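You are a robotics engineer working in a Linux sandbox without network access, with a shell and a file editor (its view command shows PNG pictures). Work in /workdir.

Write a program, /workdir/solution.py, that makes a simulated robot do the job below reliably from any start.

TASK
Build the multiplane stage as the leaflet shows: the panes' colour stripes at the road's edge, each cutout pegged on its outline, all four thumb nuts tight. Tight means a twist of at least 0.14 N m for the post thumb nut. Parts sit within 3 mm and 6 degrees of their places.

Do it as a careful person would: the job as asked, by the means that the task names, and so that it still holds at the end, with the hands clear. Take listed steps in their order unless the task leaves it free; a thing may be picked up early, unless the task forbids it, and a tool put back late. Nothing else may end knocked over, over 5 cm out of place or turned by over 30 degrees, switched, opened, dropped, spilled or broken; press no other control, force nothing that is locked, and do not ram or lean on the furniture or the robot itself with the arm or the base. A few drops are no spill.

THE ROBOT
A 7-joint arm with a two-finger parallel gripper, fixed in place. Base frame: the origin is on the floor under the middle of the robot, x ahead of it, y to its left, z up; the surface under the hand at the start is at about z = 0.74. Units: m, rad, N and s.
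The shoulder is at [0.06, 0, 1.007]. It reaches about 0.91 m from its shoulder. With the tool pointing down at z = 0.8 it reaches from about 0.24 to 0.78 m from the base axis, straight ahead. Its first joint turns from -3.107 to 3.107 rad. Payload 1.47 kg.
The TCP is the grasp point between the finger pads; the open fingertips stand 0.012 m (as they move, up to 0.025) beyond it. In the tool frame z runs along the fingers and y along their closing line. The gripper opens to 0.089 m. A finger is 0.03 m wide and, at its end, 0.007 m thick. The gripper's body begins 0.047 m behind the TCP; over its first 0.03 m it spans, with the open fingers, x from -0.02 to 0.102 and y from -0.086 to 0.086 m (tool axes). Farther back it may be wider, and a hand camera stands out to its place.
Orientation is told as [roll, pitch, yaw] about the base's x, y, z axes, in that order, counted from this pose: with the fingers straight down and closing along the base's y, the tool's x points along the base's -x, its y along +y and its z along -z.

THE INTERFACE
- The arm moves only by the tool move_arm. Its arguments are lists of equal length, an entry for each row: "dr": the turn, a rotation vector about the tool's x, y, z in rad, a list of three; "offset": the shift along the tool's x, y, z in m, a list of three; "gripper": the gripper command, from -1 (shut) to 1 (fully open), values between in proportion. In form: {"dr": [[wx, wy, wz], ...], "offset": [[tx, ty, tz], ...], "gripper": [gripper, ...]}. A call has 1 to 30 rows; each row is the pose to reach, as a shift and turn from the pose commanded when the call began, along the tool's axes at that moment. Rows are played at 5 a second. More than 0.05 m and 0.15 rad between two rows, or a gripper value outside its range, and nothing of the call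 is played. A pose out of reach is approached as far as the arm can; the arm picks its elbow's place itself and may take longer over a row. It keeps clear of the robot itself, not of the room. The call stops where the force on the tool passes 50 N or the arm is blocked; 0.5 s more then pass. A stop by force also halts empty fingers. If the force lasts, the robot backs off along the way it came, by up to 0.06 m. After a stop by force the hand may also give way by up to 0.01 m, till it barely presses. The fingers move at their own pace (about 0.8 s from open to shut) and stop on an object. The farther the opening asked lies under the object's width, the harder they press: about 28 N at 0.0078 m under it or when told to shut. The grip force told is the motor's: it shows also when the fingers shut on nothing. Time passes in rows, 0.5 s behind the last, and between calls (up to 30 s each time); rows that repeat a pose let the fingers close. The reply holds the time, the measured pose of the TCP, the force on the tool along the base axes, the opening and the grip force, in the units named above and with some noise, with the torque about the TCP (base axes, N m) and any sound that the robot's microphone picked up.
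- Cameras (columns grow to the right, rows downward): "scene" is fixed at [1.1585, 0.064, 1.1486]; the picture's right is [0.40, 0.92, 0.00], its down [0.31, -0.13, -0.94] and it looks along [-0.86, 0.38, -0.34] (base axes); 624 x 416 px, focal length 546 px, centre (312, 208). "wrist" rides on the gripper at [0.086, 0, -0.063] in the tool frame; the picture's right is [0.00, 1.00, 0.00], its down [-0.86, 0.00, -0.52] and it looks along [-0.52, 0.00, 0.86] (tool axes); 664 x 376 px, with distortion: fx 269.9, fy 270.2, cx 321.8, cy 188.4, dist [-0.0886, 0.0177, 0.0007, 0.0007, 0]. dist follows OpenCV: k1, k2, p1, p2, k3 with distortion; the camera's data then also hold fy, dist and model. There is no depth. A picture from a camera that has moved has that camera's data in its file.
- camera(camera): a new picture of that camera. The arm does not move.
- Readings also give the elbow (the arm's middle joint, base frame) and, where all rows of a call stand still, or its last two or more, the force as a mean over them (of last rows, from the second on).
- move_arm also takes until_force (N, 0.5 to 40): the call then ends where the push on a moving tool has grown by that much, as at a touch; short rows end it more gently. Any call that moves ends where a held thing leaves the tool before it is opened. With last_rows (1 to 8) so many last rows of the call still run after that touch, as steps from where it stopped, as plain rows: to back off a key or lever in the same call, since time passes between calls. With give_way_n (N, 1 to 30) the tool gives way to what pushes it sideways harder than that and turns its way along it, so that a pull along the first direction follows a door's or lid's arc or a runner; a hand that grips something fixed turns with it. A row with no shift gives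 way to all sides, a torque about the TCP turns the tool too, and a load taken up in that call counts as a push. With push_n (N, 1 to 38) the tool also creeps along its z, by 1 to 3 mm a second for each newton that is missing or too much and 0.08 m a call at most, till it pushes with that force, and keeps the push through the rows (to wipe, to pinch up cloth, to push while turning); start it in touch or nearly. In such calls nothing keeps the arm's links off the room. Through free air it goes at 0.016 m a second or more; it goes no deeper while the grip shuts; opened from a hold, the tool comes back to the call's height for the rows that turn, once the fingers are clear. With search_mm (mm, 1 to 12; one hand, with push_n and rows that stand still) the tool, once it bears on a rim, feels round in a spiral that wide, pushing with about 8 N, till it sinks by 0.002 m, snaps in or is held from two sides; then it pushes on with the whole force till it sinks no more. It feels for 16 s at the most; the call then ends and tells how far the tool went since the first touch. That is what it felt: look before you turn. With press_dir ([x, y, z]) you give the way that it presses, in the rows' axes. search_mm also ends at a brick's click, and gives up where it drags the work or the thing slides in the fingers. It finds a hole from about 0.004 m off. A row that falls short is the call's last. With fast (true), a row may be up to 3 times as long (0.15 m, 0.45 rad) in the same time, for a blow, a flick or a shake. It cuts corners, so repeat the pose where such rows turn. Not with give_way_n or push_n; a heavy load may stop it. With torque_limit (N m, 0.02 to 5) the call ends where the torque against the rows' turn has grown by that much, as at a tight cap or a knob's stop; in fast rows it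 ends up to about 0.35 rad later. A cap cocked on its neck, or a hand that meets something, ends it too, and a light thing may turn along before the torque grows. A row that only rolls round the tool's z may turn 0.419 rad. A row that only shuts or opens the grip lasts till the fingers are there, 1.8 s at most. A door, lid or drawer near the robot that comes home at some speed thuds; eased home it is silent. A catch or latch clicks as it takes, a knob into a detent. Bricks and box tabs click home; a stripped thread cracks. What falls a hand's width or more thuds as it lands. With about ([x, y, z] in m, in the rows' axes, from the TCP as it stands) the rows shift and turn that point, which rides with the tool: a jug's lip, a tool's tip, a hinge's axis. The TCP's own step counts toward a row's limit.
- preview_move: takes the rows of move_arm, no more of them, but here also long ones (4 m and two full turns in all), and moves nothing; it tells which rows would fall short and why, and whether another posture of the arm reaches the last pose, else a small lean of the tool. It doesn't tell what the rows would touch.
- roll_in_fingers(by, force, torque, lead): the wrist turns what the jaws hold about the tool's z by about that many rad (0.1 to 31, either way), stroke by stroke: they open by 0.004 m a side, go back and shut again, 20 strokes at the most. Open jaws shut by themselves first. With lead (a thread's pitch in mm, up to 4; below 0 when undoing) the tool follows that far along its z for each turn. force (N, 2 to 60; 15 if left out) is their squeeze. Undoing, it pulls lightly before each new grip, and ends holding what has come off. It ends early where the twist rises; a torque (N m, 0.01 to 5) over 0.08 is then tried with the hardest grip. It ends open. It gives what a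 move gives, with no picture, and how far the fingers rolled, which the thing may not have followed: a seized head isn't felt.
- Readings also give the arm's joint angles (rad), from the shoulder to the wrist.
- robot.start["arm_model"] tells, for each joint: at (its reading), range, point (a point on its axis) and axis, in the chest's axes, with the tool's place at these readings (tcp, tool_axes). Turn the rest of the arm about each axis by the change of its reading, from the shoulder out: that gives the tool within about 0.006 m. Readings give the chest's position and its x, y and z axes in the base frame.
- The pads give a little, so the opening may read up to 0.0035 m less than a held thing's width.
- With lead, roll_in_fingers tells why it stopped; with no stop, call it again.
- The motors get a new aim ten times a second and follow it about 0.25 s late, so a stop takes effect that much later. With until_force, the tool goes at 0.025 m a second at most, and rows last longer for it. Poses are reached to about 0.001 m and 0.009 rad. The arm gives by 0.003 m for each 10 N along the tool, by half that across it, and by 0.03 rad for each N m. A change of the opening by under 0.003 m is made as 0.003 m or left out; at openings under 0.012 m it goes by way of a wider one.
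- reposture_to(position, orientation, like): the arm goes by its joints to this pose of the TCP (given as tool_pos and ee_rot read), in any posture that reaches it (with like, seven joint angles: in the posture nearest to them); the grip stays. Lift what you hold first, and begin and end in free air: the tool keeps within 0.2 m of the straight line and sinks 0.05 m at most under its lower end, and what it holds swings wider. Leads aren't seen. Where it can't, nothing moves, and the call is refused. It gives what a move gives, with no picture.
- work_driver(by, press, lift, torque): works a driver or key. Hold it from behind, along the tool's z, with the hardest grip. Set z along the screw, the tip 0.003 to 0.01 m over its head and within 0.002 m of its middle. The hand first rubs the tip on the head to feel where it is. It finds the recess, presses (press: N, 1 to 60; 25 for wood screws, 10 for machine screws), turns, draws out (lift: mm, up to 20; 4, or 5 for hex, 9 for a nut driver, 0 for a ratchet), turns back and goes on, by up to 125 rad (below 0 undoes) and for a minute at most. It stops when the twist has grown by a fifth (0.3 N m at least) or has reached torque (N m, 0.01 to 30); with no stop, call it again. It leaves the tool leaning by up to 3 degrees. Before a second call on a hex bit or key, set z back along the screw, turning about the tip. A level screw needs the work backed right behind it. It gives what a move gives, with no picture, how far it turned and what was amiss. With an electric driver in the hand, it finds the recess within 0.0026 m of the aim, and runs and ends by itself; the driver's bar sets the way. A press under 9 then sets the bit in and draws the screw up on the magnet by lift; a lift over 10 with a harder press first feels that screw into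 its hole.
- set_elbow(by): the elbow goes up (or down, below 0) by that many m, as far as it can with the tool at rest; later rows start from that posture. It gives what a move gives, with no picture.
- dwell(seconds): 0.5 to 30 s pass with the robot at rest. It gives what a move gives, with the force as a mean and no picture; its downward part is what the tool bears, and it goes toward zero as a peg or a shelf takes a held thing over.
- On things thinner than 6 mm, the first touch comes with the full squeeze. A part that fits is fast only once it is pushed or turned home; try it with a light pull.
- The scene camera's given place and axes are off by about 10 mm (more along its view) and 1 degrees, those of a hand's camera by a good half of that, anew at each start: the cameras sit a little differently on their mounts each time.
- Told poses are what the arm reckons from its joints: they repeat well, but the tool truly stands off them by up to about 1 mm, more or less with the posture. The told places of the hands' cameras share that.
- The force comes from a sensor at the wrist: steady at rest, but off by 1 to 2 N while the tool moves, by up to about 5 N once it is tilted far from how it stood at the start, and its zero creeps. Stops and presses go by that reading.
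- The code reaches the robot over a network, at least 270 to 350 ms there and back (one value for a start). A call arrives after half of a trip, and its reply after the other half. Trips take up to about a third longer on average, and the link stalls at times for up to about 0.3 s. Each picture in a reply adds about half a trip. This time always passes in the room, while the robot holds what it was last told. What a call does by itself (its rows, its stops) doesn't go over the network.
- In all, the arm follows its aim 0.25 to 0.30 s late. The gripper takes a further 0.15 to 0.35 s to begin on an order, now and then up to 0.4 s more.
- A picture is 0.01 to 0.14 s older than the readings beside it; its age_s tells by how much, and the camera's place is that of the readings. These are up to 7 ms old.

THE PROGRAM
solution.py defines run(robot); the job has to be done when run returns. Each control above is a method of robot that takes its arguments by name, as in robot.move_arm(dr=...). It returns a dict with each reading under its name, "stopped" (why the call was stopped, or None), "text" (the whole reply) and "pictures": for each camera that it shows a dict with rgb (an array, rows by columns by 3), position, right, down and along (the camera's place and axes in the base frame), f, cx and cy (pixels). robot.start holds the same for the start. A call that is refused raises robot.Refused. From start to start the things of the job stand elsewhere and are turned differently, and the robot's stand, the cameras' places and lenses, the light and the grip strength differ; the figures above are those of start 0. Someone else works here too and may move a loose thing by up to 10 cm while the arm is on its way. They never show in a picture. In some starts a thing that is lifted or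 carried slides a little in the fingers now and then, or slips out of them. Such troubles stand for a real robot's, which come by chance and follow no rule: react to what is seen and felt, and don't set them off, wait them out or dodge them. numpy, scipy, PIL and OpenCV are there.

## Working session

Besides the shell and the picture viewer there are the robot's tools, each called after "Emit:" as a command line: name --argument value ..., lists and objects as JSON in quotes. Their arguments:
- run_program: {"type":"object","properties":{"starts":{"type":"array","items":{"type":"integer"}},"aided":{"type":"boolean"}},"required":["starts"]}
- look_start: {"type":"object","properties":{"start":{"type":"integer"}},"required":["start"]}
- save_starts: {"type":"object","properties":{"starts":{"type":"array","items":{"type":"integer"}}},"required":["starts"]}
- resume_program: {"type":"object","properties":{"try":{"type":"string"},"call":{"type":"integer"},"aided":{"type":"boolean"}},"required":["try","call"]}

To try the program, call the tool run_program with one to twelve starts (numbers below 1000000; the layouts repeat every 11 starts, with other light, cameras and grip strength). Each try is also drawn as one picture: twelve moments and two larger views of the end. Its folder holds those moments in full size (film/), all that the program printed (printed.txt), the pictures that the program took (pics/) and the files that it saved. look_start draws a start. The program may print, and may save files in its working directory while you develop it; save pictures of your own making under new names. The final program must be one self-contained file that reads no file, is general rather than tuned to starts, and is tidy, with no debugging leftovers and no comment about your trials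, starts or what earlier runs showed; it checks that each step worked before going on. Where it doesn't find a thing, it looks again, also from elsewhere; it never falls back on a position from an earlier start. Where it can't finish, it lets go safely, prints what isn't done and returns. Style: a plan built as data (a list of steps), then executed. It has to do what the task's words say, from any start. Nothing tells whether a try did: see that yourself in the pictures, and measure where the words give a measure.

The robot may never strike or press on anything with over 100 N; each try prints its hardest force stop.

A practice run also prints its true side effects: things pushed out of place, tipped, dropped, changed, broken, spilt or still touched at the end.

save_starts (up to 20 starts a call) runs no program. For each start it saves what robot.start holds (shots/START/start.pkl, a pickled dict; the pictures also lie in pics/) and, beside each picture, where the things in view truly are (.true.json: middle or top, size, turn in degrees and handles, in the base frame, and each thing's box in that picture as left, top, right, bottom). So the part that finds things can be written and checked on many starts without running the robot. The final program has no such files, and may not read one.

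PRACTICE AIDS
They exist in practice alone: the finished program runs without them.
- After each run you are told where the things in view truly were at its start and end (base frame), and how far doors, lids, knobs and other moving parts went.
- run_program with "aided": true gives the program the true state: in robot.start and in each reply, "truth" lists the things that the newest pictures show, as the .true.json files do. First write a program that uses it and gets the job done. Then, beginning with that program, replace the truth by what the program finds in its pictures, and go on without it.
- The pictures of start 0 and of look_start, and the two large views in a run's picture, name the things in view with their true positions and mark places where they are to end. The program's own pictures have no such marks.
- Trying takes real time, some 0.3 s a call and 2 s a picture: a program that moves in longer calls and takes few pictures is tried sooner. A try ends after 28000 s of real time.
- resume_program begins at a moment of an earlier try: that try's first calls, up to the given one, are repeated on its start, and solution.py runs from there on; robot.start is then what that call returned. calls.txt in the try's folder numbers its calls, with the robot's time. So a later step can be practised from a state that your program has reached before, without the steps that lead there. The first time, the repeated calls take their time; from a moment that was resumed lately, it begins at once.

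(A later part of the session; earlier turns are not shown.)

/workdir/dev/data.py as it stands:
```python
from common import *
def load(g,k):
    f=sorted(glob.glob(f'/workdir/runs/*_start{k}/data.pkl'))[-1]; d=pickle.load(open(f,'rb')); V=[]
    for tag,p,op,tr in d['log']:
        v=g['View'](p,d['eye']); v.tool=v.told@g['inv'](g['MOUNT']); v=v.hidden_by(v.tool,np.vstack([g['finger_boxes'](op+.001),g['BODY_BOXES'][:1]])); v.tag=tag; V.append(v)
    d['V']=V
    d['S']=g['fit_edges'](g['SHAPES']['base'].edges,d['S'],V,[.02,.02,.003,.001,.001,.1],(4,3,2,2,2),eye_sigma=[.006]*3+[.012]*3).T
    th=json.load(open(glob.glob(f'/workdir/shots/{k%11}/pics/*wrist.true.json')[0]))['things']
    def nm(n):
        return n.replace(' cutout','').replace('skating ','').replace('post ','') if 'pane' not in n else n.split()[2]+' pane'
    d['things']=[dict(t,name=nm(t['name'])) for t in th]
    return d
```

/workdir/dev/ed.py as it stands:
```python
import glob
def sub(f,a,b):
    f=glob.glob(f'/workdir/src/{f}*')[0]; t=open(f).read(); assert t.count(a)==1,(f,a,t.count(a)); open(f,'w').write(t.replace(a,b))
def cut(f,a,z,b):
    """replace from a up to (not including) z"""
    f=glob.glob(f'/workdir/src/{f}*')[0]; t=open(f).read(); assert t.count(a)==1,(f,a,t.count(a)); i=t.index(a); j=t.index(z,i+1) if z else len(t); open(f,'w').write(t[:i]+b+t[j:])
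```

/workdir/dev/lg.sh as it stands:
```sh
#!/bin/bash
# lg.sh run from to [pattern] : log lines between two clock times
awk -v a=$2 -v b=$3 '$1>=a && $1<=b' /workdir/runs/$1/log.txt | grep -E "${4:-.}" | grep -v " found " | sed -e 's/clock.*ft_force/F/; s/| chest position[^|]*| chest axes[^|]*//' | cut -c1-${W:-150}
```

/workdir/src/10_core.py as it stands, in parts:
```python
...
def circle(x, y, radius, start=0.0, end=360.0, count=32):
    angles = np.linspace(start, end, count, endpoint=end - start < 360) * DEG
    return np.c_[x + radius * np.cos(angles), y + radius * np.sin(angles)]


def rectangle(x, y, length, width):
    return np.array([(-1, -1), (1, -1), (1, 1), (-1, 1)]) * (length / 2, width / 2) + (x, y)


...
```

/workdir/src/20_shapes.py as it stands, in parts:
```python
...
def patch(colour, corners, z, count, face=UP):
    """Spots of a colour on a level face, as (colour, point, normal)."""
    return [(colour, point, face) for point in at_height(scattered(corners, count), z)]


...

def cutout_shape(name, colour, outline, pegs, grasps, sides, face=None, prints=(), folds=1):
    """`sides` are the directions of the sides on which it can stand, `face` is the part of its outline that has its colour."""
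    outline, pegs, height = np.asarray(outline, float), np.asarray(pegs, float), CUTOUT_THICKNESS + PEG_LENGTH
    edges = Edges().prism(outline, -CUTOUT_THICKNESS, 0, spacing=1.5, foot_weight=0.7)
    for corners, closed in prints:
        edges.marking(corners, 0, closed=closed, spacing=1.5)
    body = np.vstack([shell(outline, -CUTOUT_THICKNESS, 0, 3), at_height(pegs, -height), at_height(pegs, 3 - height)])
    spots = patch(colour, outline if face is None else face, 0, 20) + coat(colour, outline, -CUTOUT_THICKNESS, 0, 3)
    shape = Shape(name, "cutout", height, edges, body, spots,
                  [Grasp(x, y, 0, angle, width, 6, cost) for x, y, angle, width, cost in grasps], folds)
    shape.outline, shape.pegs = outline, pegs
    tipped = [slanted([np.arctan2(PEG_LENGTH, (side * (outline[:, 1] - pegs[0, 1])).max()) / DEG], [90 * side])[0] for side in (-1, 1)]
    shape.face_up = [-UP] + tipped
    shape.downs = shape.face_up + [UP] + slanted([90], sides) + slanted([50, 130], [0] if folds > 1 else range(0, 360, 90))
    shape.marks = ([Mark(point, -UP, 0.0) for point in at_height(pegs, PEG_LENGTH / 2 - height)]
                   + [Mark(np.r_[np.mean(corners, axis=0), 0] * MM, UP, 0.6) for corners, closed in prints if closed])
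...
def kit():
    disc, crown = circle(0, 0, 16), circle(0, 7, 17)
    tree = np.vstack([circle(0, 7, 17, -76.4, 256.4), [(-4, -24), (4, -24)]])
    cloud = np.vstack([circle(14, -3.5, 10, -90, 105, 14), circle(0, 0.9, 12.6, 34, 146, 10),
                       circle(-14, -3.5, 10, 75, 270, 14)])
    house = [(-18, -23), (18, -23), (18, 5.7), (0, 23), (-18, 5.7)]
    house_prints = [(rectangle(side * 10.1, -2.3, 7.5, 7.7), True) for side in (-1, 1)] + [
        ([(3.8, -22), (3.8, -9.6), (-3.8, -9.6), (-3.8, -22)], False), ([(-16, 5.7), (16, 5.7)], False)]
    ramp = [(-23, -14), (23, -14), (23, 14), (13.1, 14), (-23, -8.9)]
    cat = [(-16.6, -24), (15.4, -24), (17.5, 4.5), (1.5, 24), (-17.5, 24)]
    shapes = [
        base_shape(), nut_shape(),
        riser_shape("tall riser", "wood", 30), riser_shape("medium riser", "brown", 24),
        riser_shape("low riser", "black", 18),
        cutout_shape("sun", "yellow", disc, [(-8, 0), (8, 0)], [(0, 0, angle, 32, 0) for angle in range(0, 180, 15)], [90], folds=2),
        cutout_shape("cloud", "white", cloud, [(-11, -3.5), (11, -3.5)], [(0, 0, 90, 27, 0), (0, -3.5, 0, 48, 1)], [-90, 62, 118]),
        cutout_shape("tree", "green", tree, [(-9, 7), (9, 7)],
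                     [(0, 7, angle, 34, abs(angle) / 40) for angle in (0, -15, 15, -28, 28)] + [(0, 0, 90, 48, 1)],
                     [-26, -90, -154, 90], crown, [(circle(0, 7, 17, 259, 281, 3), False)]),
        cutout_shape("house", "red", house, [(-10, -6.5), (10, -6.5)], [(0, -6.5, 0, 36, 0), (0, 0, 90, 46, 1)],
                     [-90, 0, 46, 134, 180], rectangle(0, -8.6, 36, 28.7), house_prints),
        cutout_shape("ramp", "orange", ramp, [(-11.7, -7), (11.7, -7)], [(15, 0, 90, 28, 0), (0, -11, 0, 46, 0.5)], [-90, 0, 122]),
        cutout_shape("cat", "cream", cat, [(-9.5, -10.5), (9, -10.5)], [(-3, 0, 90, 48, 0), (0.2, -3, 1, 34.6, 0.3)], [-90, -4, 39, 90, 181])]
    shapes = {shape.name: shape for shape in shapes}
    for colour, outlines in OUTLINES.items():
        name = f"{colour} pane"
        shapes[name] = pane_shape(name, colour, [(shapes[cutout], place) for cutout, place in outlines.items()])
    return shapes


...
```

```bash
cd /workdir/dev; export OMP_NUM_THREADS=1; python - <<'E'
from ed import *
sub('20','''def cutout_shape(name, colour, outline, pegs, grasps, sides, face=None, prints=(), folds=1):
    """`sides` are the directions of the sides on which it can stand, `face` is the part of its outline that has its colour."""''',
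'''def cutout_shape(name, colour, outline, pegs, grasps, sides, face=None, prints=(), folds=1):
    """`sides` are the directions of the sides on which it can stand, `face` holds its spots if it isn't all of its colour."""''')
sub('20','''spots = patch(colour, outline if face is None else face, 0, 20) + coat''','''spots = (face or patch(colour, outline, 0, 20)) + coat''')
sub('20','''[-26, -90, -154, 90], crown, [(circle(0, 7, 17, 259, 281, 3), False)]),''','''[-26, -90, -154, 90], patch("green", crown, 0, 15) + patch("brown", rectangle(0, -17, 8, 14), 0, 5),
                     [(circle(0, 7, 17, 259, 281, 3), False)]),''')
sub('20','''rectangle(0, -8.6, 36, 28.7), house_prints),''','''patch("red", rectangle(0, -8.6, 36, 28.7), 0, 20), house_prints),''')
E
python t_sur.py 23 28 25 27; tail -n 75 ../runs/016_start71/log.txt | grep -v " found " | cut -c1-170
```

```text
23 12 bl:70 gr:62 pu:71 ta:84,75 me:86,84 lo:79,77 ca:70 ho:66 ra:66 cl:77 tr:65 su:79 th:60,67,59,54
28 21 bl:68 gr:53 pu:68 ta:86,87 me:78,78 lo:62,62 ca:78 ho:56 ra:89 cl:81 tr:63 su:67 th:64,66,64,58
25 24 bl:62 gr:58 pu:62 ta:78,73 me:73,71 lo:67,67 ca:73 ho:49 ra:76 cl:72 tr:69 su:68 th:55,55,55,54
27 4 bl:72 gr:55 pu:71 ta:88,86 me:82,90 lo:77,75 ca:78 ho:64 ra:85 cl:77 tr:70 su:76 th:63,61,58,58
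1235 p127 off aim [-72.1 -62.7 11.8 -3.1 -1.6 1.4] .0, 0.06] | opening: 0.018 | grasp_force: 27.8 | joint angles: [0.787, 1.405, -0.384, 0.445, -0.452, 1.332, 1.929] | el
1236 p127 PUT DOWN <452.6 -125.4 -1.2 y29.3 t0.0>
1260 p127 off aim [-71.7 -62.1 12.8 2.1 -1.2 4.8] : [0.12, 0.05, 0.02] | opening: 0.018 | grasp_force: 28.0 | joint angles: [0.768, 1.436, -0.346, 0.377, -0.482, 1.361, 1
1261 p127 PUT DOWN <452.6 -125.4 -1.2 y29.3 t0.0>
1284 p127 off aim [-72.8 -63.3 12.6 0.4 0.5 2.7] : [0.14, 0.03, 0.04] | opening: 0.018 | grasp_force: 28.2 | joint angles: [0.791, 1.377, -0.365, 0.492, -0.473, 1.316, 1.
1285 p127 PUT DOWN <452.6 -125.4 -1.2 y29.3 t0.0>
1309 p127 off aim [-72.6 -63.3 12.3 1.9 -0.5 -4.9] e: [0.09, 0.05, 0.0] | opening: 0.018 | grasp_force: 28.1 | joint angles: [0.777, 1.443, -0.407, 0.37, -0.419, 1.365, 1
1310 p127 TROUBLE there's no place to set the low riser down
1310 p127 PUT DOWN <452.6 -125.4 -1.2 y29.3 t0.0>
1333 p127 off aim [-72.1 -63.1 12.4 1.3 0.8 0.7] ue: [0.09, 0.03, 0.01] | opening: 0.018 | grasp_force: 28.1 | joint angles: [0.787, 1.459, -0.497, 0.354, -0.326, 1.36, 1
1335 p127 PUT DOWN <452.6 -125.4 -1.2 y29.3 t0.0>
1359 p127 off aim [-72.0 -62.9 12.8 1.6 0.2 3.4]  [0.08, 0.02, 0.02] | opening: 0.018 | grasp_force: 28.3 | joint angles: [0.84, 1.412, -0.607, 0.478, -0.222, 1.299, 1.88
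1360 p127 PUT DOWN <452.6 -125.4 -1.2 y29.3 t0.0>
1384 p127 off aim [-72.1 -63.3 11.9 -1.0 1.4 -0.8] : [0.12, 0.07, -0.01] | opening: 0.018 | grasp_force: 28.2 | joint angles: [0.829, 1.429, -0.607, 0.443, -0.22, 1.316, 
1386 p127 PUT DOWN <452.6 -125.4 -1.2 y29.3 t0.0>
1410 p127 off aim [-71.7 -63.1 12.5 -0.5 0.1 0.7] e: [0.14, 0.04, 0.05] | opening: 0.018 | grasp_force: 27.8 | joint angles: [0.808, 1.461, -0.607, 0.374, -0.216, 1.347, 
1411 p127 TROUBLE there's no place to set the low riser down
1411 p127 PUT DOWN <452.6 -125.4 -1.2 y29.3 t0.0>
1435 p127 off aim [-72.2 -62.3 11.9 -0.5 0.1 0.7] : [0.12, 0.1, -0.03] | opening: 0.018 | grasp_force: 28.2 | joint angles: [0.819, 1.468, -0.667, 0.375, -0.155, 1.344, 1
1437 p127 PUT DOWN <452.6 -125.4 -1.2 y29.3 t0.0>
1460 p127 straightened [0.941, 1.204, -0.721, 0.691, -0.154, 1.297, 1.789] [0.841, 1.107, -0.393, 0.677, -0.475, 1.367, 1.854] None
1464 p127 off aim [-72.0 -62.4 14.6 -0.3 -0.6 1.4] : [0.11, 0.04, 0.01] | opening: 0.018 | grasp_force: 27.8 | joint angles: [0.778, 1.436, -0.407, 0.377, -0.422, 1.36, 1
1465 p127 PUT DOWN <452.6 -125.4 -1.2 y29.3 t0.0>
1488 p127 off aim [-72.5 -63.0 11.3 -2.0 1.1 1.2] : [0.09, 0.04, 0.0] | opening: 0.018 | grasp_force: 27.4 | joint angles: [0.782, 1.445, -0.433, 0.374, -0.394, 1.358, 1.
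1490 p127 PUT DOWN <452.6 -125.4 -1.2 y29.3 t0.0>
1513 p127 off aim [-72.5 -62.6 12.3 1.3 0.8 0.7] e: [0.1, 0.04, 0.01] | opening: 0.018 | grasp_force: 27.9 | joint angles: [0.798, 1.401, -0.431, 0.454, -0.4, 1.323, 1.91
1514 p127 TROUBLE there's no place to set the low riser down
1514 p127 PUT DOWN <452.6 -125.4 -1.2 y29.3 t0.0>
1538 p127 off aim [-72.2 -63.1 13.0 1.9 -0.5 1.1] : [0.07, 0.01, 0.01] | opening: 0.018 | grasp_force: 27.8 | joint angles: [0.803, 1.393, -0.436, 0.475, -0.398, 1.314, 1
1540 p127 PUT DOWN <452.6 -125.4 -1.2 y29.3 t0.0>
1565 p127 off aim [-71.9 -63.7 10.9 0.8 2.1 -0.8] ue: [0.13, 0.05, 0.01] | opening: 0.018 | grasp_force: 27.6 | joint angles: [0.78, 1.449, -0.442, 0.37, -0.382, 1.356, 1
1566 p127 PUT DOWN <452.6 -125.4 -1.2 y29.3 t0.0>
1592 p127 off aim [-72.6 -62.6 12.1 0.8 2.1 -0.8] : [0.12, 0.06, 0.0] | opening: 0.018 | grasp_force: 27.8 | joint angles: [0.806, 1.457, -0.588, 0.377, -0.236, 1.347, 1.
1593 p127 PUT DOWN <452.6 -125.4 -1.2 y29.3 t0.0>
1620 p127 off aim [-72.2 -62.8 13.4 1.3 0.8 0.7] [0.13, 0.07, 0.02] | opening: 0.018 | grasp_force: 27.8 | joint angles: [0.843, 1.428, -0.661, 0.459, -0.164, 1.307, 1.86
1622 p127 TROUBLE there's no place to set the low riser down
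1622 p127 PUT DOWN <452.6 -125.4 -1.2 y29.3 t0.0>
1649 p127 off aim [-71.4 -62.5 12.3 2.1 -1.2 1.8] : [0.13, 0.05, 0.03] | opening: 0.018 | grasp_force: 28.0 | joint angles: [0.815, 1.464, -0.651, 0.377, -0.169, 1.34, 1.
1650 p127 PUT DOWN <452.6 -125.4 -1.2 y29.3 t0.0>
1676 p127 straightened [0.951, 1.196, -0.73, 0.712, -0.148, 1.285, 1.789] [0.846, 1.098, -0.394, 0.691, -0.475, 1.363, 1.855] None
1679 p127 off aim [-71.3 -62.3 14.3 2.6 -2.5 2.2] [0.13, 0.05, 0.02] | opening: 0.018 | grasp_force: 28.2 | joint angles: [0.787, 1.407, -0.396, 0.436, -0.436, 1.332, 1.9
1681 p127 PUT DOWN <452.6 -125.4 -1.2 y29.3 t0.0>
1706 p127 off aim [-72.4 -62.7 11.9 0.7 -0.2 0.4] : [0.16, 0.08, 0.02] | opening: 0.018 | grasp_force: 27.7 | joint angles: [0.771, 1.449, -0.386, 0.361, -0.442, 1.367, 1
1707 p127 PUT DOWN <452.6 -125.4 -1.2 y29.3 t0.0>
1733 p127 off aim [-72.2 -63.4 12.7 1.2 -1.5 1.8] : [0.18, 0.07, 0.03] | opening: 0.018 | grasp_force: 28.6 | joint angles: [0.796, 1.379, -0.386, 0.49, -0.452, 1.312, 1.
1734 p127 TROUBLE there's no place to set the low riser down
1734 p127 PUT DOWN <452.6 -125.4 -1.2 y29.3 t0.0>
1759 p127 off aim [-72.4 -63.3 12.4 0.6 2.8 0.5]  [0.16, 0.07, 0.05] | opening: 0.018 | grasp_force: 28.4 | joint angles: [0.789, 1.412, -0.412, 0.431, -0.419, 1.337, 1.9
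1760 p127 PUT DOWN <452.6 -125.4 -1.2 y29.3 t0.0>
1786 p127 off aim [-72.0 -63.3 12.8 0.8 2.2 1.2] [0.15, 0.06, 0.04] | opening: 0.018 | grasp_force: 27.8 | joint angles: [0.805, 1.412, -0.478, 0.442, -0.353, 1.326, 1.90
1788 p127 PUT DOWN <452.6 -125.4 -1.2 y29.3 t0.0>
1814 p127 off aim [-72.7 -63.4 11.7 0.8 2.2 1.2] [0.15, 0.05, 0.03] | opening: 0.018 | grasp_force: 28.0 | joint angles: [0.808, 1.403, -0.475, 0.463, -0.356, 1.318, 1.91
1815 p127 PUT DOWN <452.6 -125.4 -1.2 y29.3 t0.0>
1840 p127 off aim [-71.7 -63.0 13.1 -3.9 -5.0 1.2] : [0.12, 0.06, 0.02] | opening: 0.018 | grasp_force: 28.3 | joint angles: [0.794, 1.424, -0.45, 0.417, -0.386, 1.339, 1
1841 p127 TROUBLE there's no place to set the low riser down
1841 p127 PUT DOWN <452.6 -125.4 -1.2 y29.3 t0.0>
1867 p127 off aim [-73.2 -63.5 12.8 0.8 2.1 -0.8] : [0.13, 0.06, 0.03] | opening: 0.018 | grasp_force: 28.0 | joint angles: [0.81, 1.382, -0.445, 0.496, -0.389, 1.307, 1.
1868 p127 PUT DOWN <452.6 -125.4 -1.2 y29.3 t0.0>
1892 p127 off aim [-72.2 -63.5 12.0 4.0 -0.4 -4.2] ue: [0.1, 0.04, 0.01] | opening: 0.018 | grasp_force: 27.6 | joint angles: [0.792, 1.426, -0.449, 0.412, -0.38, 1.34, 1
1894 p127 PUT DOWN <452.6 -125.4 -1.2 y29.3 t0.0>
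1919 p127 off aim [-72.3 -62.8 12.7 -3.4 2.0 6.8] rque: [0.12, 0.06, 0.01] | opening: 0.018 | grasp_force: 27.8 | joint angles: [0.794, 1.4, -0.41, 0.456, -0.424, 1.325, 
1920 p127 PUT DOWN <452.6 -125.4 -1.2 y29.3 t0.0>
1946 p127 off aim [-71.8 -62.8 11.4 2.6 -2.5 -2.8] que: [0.14, 0.04, 0.04] | opening: 0.018 | grasp_force: 27.6 | joint angles: [0.78, 1.44, -0.421, 0.38, -0.407, 1.354, 
1947 p127 TROUBLE there's no place to set the low riser down
1947 p127 PUT DOWN <452.6 -125.4 -1.2 y29.3 t0.0>
1973 p127 off aim [-71.8 -63.2 12.4 -1.0 1.4 1.2] que: [0.14, 0.05, 0.03] | opening: 0.018 | grasp_force: 28.3 | joint angles: [0.782, 1.443, -0.44, 0.375, -0.387, 1.358,
1975 p127 PUT DOWN <452.6 -125.4 -1.2 y29.3 t0.0>
1999 p127 off aim [-71.8 -63.2 11.6 0.7 -0.2 1.4] e: [0.1, 0.02, 0.04] | opening: 0.018 | grasp_force: 27.9 | joint angles: [0.782, 1.449, -0.445, 0.368, -0.382, 1.356, 1
2000 p127 PUT DOWN <452.6 -125.4 -1.2 y29.3 t0.0>
2023 p127 off aim [-72.4 -62.7 12.1 -1.0 1.4 -0.8] e: [0.12, 0.03, 0.03] | opening: 0.018 | grasp_force: 28.1 | joint angles: [0.785, 1.449, -0.463, 0.368, -0.363, 1.36, 
2024 p127 PUT DOWN <452.6 -125.4 -1.2 y29.3 t0.0>
2050 p127 off aim [-71.5 -62.5 12.8 6.9 -2.4 -1.4] ue: [0.13, 0.07, 0.02] | opening: 0.018 | grasp_force: 28.3 | joint angles: [0.782, 1.454, -0.463, 0.356, -0.36, 1.358,
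2051 p127 TROUBLE there's no place to set the low riser down
2051 p127 PUT DOWN <452.6 -125.4 -1.2 y29.3 t0.0>
2056 p127 off aim [-72.5 -62.6 11.4 -2.5 2.4 4.8] e: [0.15, 0.06, 0.03] | opening: 0.018 | grasp_force: 27.8 | joint angles: [0.805, 1.457, -0.571, 0.375, -0.253, 1.347, 
```

```bash
cd /workdir/dev; W=190 ./lg.sh 016_start71 1040 1215 | head -50
```

```text
1055 p127 straightened [1.058, 1.4, -1.347, 0.675, 0.501, 1.342, 1.59] [0.77, 1.103, -0.178, 0.646, -0.665, 1.417, 1.894] None
1057 p127 off aim [-72.7 -63.3 13.1 2.7 2.9 -0.8] ue: [0.14, 0.04, 0.02] | opening: 0.0183 | grasp_force: 27.8 | joint angles: [0.738, 1.454, -0.201, 0.326, -0.621, 1.4, 1.93] | elbow: [0.28
1059 p127 PUT DOWN <452.6 -125.4 -1.2 y29.3 t0.0>
1081 p127 off aim [-72.2 -62.0 11.9 3.5 0.9 3.4] [0.09, 0.04, 0.01] | opening: 0.0183 | grasp_force: 28.5 | joint angles: [0.754, 1.428, -0.265, 0.382, -0.562, 1.368, 1.936] | elbow: [0.2861
1083 p127 PUT DOWN <452.6 -125.4 -1.2 y29.3 t0.0>
1107 p127 off aim [-72.4 -63.2 11.7 2.7 2.9 1.2]  [0.08, 0.04, 0.01] | opening: 0.0183 | grasp_force: 28.3 | joint angles: [0.756, 1.445, -0.293, 0.354, -0.532, 1.377, 1.923] | elbow: [0.286
1108 p127 TROUBLE there's no place to set the low riser down
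1108 p127 PUT DOWN <452.6 -125.4 -1.2 y29.3 t0.0>
1132 p127 off aim [-72.0 -63.3 12.6 -4.4 -3.7 -0.2]  [0.14, 0.03, 0.05] | opening: 0.0183 | grasp_force: 27.6 | joint angles: [0.768, 1.417, -0.309, 0.41, -0.527, 1.354, 1.937] | elbow: [0.2
1134 p127 PUT DOWN <452.6 -125.4 -1.2 y29.3 t0.0>
1159 p127 off aim [-72.7 -62.4 12.7 1.3 0.8 0.7] ue: [0.13, 0.06, 0.03] | opening: 0.018 | grasp_force: 27.9 | joint angles: [0.763, 1.438, -0.326, 0.368, -0.501, 1.37, 1.922] | elbow: [0.28
1160 p127 PUT DOWN <452.6 -125.4 -1.2 y29.3 t0.0>
1184 p127 off aim [-71.8 -63.8 12.0 1.3 0.8 0.7]  [0.12, 0.04, 0.03] | opening: 0.018 | grasp_force: 27.9 | joint angles: [0.777, 1.401, -0.347, 0.443, -0.483, 1.335, 1.932] | elbow: [0.2839
1186 p127 PUT DOWN <452.6 -125.4 -1.2 y29.3 t0.0>
1209 p127 off aim [-72.3 -63.2 11.9 0.8 2.2 1.2] ue: [0.1, 0.02, 0.03] | opening: 0.018 | grasp_force: 28.1 | joint angles: [0.766, 1.449, -0.361, 0.354, -0.464, 1.372, 1.913] | elbow: [0.28
1211 p127 TROUBLE there's no place to set the low riser down
1211 p127 PUT DOWN <452.6 -125.4 -1.2 y29.3 t0.0>
```

```bash
cd /workdir/dev; grep -n -E "TAKE|PUT DOWN|put down|TROUBLE|STEP|INSPECT|lower" ../runs/016_start71/log.txt | awk -F: '$1<400' | grep -B14 -m1 -A3 "452.6 -125.4 -1.2 y29.3 t0.0>$" | cut -c1-170; grep -n "low riser" ../runs/016_start71/log.txt | head -20 | cut -c1-170
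```

```text
279: 839 p108 TROUBLE the low riser isn't where it was
284: 914 p118 INSPECT low riser 0.66 0.786 0.993 <264.7 -181.9 7.6 y-0.8 t1.0>
286: 914 p118 STEP low riser(74,0) 2.88
287: 914 p118 TAKE low riser <264.7 -181.9 7.6 y-0.8 t0.0> g0,-36/0 f0 l0 d13
298: 951 p122 lower False -0.491 [0.4 0.0 0.6] [-0.01, 0.07, 0.0]
300: 953 p122 lower False -1.01 [0.3 0.2 0.4] [-0.01, 0.05, 0.0]
301: 955 p122 lower False 0.271 [0.3 0.1 1.3] [0.03, 0.05, 0.01]
304: 960 p123 STEP low riser(-74,0) 12
305: 960 p123 TAKE low riser <453.3 -125.3 -1.2 y29.4 t0.0> g0,0/0 f1 l40 d16 sk45 ro-10
312:1007 p126 PUT DOWN <231.6 0.5 7.9 y180.0 t0.0>
315:1023 p127 lower True 1.27 [1.5 0.1 0.7] [0.06, 0.17, 0.15]
316:1024 p127 lower False 1.27 [1.0 -0.3 2.1] [0.03, 0.18, 0.16]
317:1025 p127 lower True 14.4 [1.3 -0.1 1.0] [0.07, 0.17, 0.14]
318:1025 p127 put down at 9.37
319:1025 p127 PUT DOWN <452.6 -125.4 -1.2 y29.3 t0.0>
322:1059 p127 PUT DOWN <452.6 -125.4 -1.2 y29.3 t0.0>
324:1083 p127 PUT DOWN <452.6 -125.4 -1.2 y29.3 t0.0>
326:1108 p127 TROUBLE there's no place to set the low riser down
12:  48 p13 found low riser 0.722 <453.4 -125.1 -1.4 y29.4 t2.1>
13:  48 p13 found low riser 0.674 <225.4 -150.1 7.7 y-0.0 t1.1>
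273: 830 p106 STEP low riser(74,0) 2.88
274: 830 p106 TAKE low riser <225.6 -150.0 7.9 y0.0 t0.0> g0,-36/0 f0 l0 d13
276: 837 p107 refit low riser 0.549 0.653 0.653 [-0.2 0.1 -0.2 2.6 -0.5 0.6] tilt 0.15
278: 839 p108 refit low riser 0.237 0.392 0.107 [-0.1 -0.0 -0.2 1.4 -0.1 -0.4] tilt 0.0778
279: 839 p108 TROUBLE the low riser isn't where it was
283: 873 p115 found low riser 0.582 <264.6 -182.0 7.9 y-0.9 t2.1>
284: 914 p118 INSPECT low riser 0.66 0.786 0.993 <264.7 -181.9 7.6 y-0.8 t1.0>
286: 914 p118 STEP low riser(74,0) 2.88
287: 914 p118 TAKE low riser <264.7 -181.9 7.6 y-0.8 t0.0> g0,-36/0 f0 l0 d13
289: 929 p119 refit low riser 0.538 0.633 0.638 [-0.0 0.2 -0.1 -3.0 -0.3 -1.5] tilt 0.172
291: 932 p120 refit low riser 0.521 0.627 0.625 [0.0 -0.3 -0.5 -6.5 -2.4 -1.6] tilt 0.398
294: 942 p121 INSERT low riser(74,0) 1.01
303: 960 p123 seated? low riser 0.637 0.756 [-0.4 0.9 -0.1 0.3 -0.0 1.0]
304: 960 p123 STEP low riser(-74,0) 12
305: 960 p123 TAKE low riser <453.3 -125.3 -1.2 y29.4 t0.0> g0,0/0 f1 l40 d16 sk45 ro-10
306: 994 p124 refit low riser 0.733 0.808 0.809 [-0.7 -0.2 -0.1 0.2 -2.2 -2.7] tilt 0.125
307: 997 p125 refit low riser 0.654 0.77 0.748 [0.0 0.0 0.1 2.1 0.1 1.4] tilt 0.118
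326:1108 p127 TROUBLE there's no place to set the low riser down
```

```bash
cd /workdir/dev; sed -n 305,321p ../runs/016_start71/log.txt | cut -c1-200; python pv.py tcp 016_start71:125 016_start71:126 016_start71:127 raw
```

```text
 960 p123 TAKE low riser <453.3 -125.3 -1.2 y29.4 t0.0> g0,0/0 f1 l40 d16 sk45 ro-10
 994 p124 refit low riser 0.733 0.808 0.809 [-0.7 -0.2 -0.1 0.2 -2.2 -2.7] tilt 0.125
 997 p125 refit low riser 0.654 0.77 0.748 [0.0 0.0 0.1 2.1 0.1 1.4] tilt 0.118
1004 p125 off aim [0.8 1.7 5.8 8.0 -6.5 1.2]  [-0.241, 0.69, 2.716] | ft_force: [0.4, 0.2, 7.3] | mean force: [-0.3, 0.31, 5.0] | ft_torque: [-0.02, -0.03, -0.12] | opening: 0.0192 | grasp_force: 27.9
1004 p125 gripped 0.0192 0.018 [1.6 0.7 -0.4 -0.8 1.8 2.0]
1005 p125 off aim [-1.5 -0.5 -5.4 -2.5 7.7 0.6] 6 | tool_pos: [0.7915, 0.3944, 0.7804] | ee_rot: [-0.234, 0.684, 2.721] | ft_force: [-1.0, 0.3, 3.6] | ft_torque: [-0.02, 0.0, -0.06] | opening: 0.0189 
1007 p126 hold 0.202 [-0.3 1.6 -0.2 133.4 -3.6 112.4] slid 0.656 [1.2 2.5 1.0 -25.3 -96.0 26.4]
1007 p126 PUT DOWN <231.6 0.5 7.9 y180.0 t0.0>
1016 p126 straightened [-0.005, 1.025, 0.963, 1.339, -0.016, 0.738, -1.012] [0.23, 0.812, 0.56, 1.3, 0.482, 0.836, -1.237] None
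1018 p127 hold 0.651 [-0.1 -0.0 -0.1 2.1 -0.3 -1.9] slid 0.683 [-2.3 -0.2 0.5 -1.9 85.8 3.8]
1023 p127 lower True 1.27 [1.5 0.1 0.7] [0.06, 0.17, 0.15]
1024 p127 lower False 1.27 [1.0 -0.3 2.1] [0.03, 0.18, 0.16]
1025 p127 lower True 14.4 [1.3 -0.1 1.0] [0.07, 0.17, 0.14]
1025 p127 put down at 9.37
1025 p127 PUT DOWN <452.6 -125.4 -1.2 y29.3 t0.0>
1055 p127 straightened [1.058, 1.4, -1.347, 0.675, 0.501, 1.342, 1.59] [0.77, 1.103, -0.178, 0.646, -0.665, 1.417, 1.894] None
1057 p127 off aim [-72.7 -63.3 13.1 2.7 2.9 -0.8] ue: [0.14, 0.04, 0.02] | opening: 0.0183 | grasp_force: 27.8 | joint angles: [0.738, 1.454, -0.201, 0.326, -0.621, 1.4, 1.93] | elbow: [0.287, 0.1921,
```

View /workdir/tmp/a.png

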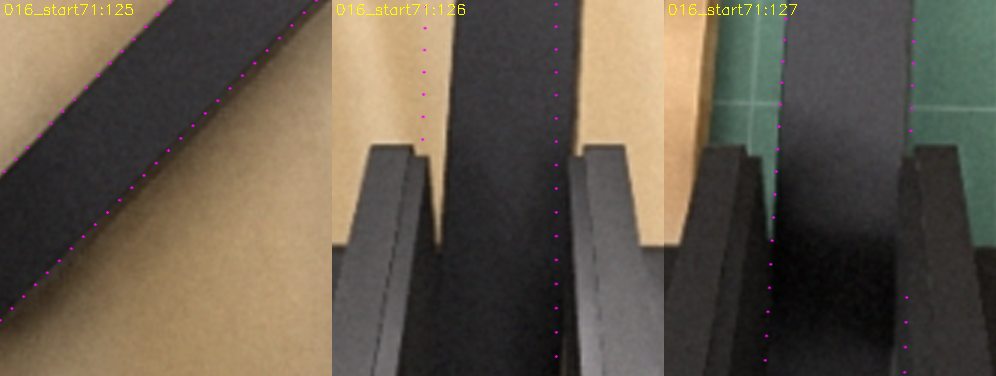

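```bash
cd /workdir/runs; for d in 013_* 014_* 015_* 016_*; do [ -f $d/log.txt ] && awk -v d=$d '/ TAKE /{take=$0} / INSERT /{take=take" INS"} /TROUBLE.*slipped/{n=split(take,a," "); t0=a[1]; s=take; sub(/.*TAKE /,"",s); sub(/> .*/,">",s); printf "%s dt%d %s%s => ", d, $1-t0, s, (take~/INS/?" INS":""); w=1; next} w&&/INSPECT/{s=$0; sub(/.*INSPECT /,"",s); print s; w=0} END{if(w)print ""}' $d/log.txt; done | cut -c1-170
```

```text
013_start46 dt27 thumb nut <125.9 -0.8 2.5 y-0.1 t0.0> => 
014_start56 dt29 tall riser <0.4 -83.4 20.2 y89.8 t0.0> INS => 
016_start69 dt25 thumb nut <117.0 -38.2 2.9 y-1.2 t0.0> => thumb nut 0.305 0.402 0.29 <77.0 -191.1 9.3 y-42.7 t81.4>
016_start69 dt23 thumb nut <-117.1 38.7 2.3 y-16.5 t0.0> => thumb nut 0.467 0.6 0.958 <-123.3 85.5 -10.5 y113.5 t178.4>
016_start69 dt17 blue pane <254.4 15.8 0.6 y0.1 t0.0> => blue pane 0.683 0.798 0 <246.3 14.9 0.6 y-0.5 t0.3>
016_start69 dt17 medium riser <145.2 -149.8 14.2 y0.1 t0.0> => medium riser 0.662 0.849 0.994 <145.7 -152.6 13.4 y-1.5 t0.8>
016_start69 dt21 thumb nut <100.5 -155.9 3.0 y-88.0 t0.1> INS => thumb nut 0.497 0.633 0.978 <80.8 -128.5 -2.2 y172.6 t179.2>
016_start69 dt43 thumb nut <80.5 -128.2 -2.2 y172.8 t179.2> => thumb nut 0.414 0.467 0.94 <-7.8 -21.4 87.3 y-72.4 t100.7>
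016_start70 dt16 tall riser <305.0 -150.0 19.9 y0.0 t0.0> => tall riser 0.709 0.933 0.993 <306.1 -147.6 20.0 y179.9 t0.3>
```

```bash
cd /workdir/runs; for d in 015_* 016_*; do echo -n "$d: "; grep TROUBLE $d/log.txt | sed -e 's/.*TROUBLE //' | uniq -c | awk '{$1=($1>1?$1"x":""); printf "%s;", substr($0,1,55)}'; echo; done; ls -d 01[0-4]_*
```

```text
015_start66: 
015_start67: 
015_start68: 
015_start69: 
015_start70: 
015_start71: 
015_start72: 
015_start73: 
015_start74: 
015_start75: 
015_start76: 
016_start66:  the thumb nut isn't where it was;
016_start67:  the thumb nut was not gripped as meant; the thumb nut isn't where it was; the thumb nut was not gripped as meant; the tall riser has something in the way of the fingers; the sun was not gripped as meant; there's no place to set the sun down;2x the sun was not gripped as meant;6x there's no way to grip the sun;
016_start68: 5x the thumb nut has left its post; the thumb nut doesn't get tight;2x the thumb nut has left its post; there's no way to grip the thumb nut; the thumb nut has left its post;
016_start69: 2x the thumb nut slipped out of the fingers; the blue pane slipped out of the fingers; the medium riser slipped out of the fingers; the thumb nut isn't where it was set down;2x the thumb nut slipped out of the fingers;9x there's no way to grip the thumb nut;
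016_start70:  there's no place to set the cloud down; the tall riser slipped out of the fingers; the cloud would not go into its seat; the low riser would not go into its seat; the thumb nut has left its post;
016_start71: 2x the arm fell short; the low riser isn't where it was;10x there's no place to set the low riser down;
016_start72: 
016_start73:  the arm fell short; the ramp can't be seated as it is held; the ramp has something in the way of the fingers;
016_start74:  the tall riser isn't where it was; no tall riser was found; there's no way to grip the tall riser;7x no tall riser was found;
016_start75:  the thumb nut isn't where it was;2x the thumb nut has left its post;
016_start76:  the thumb nut isn't where it was; the sun would not go into its seat; the ramp can't be seated as it is held;2x the thumb nut has left its post;9x there's no way to grip the thumb nut;
010_start33
010_start37
011_start33
012_start33
013_start44
013_start46
013_start48
013_start49
014_start55
014_start56
014_start57
014_start58
014_start59
014_start60
014_start61
014_start62
014_start63
014_start64
014_start65
grep: 015_start67/log.txt: No such file or directory
grep: 015_start68/log.txt: No such file or directory
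grep: 015_start69/log.txt: No such file or directory
grep: 015_start70/log.txt: No such file or directory
grep: 015_start71/log.txt: No such file or directory
grep: 015_start72/log.txt: No such file or directory
grep: 015_start73/log.txt: No such file or directory
grep: 015_start74/log.txt: No such file or directory
grep: 015_start75/log.txt: No such file or directory
grep: 015_start76/log.txt: No such file or directory
```

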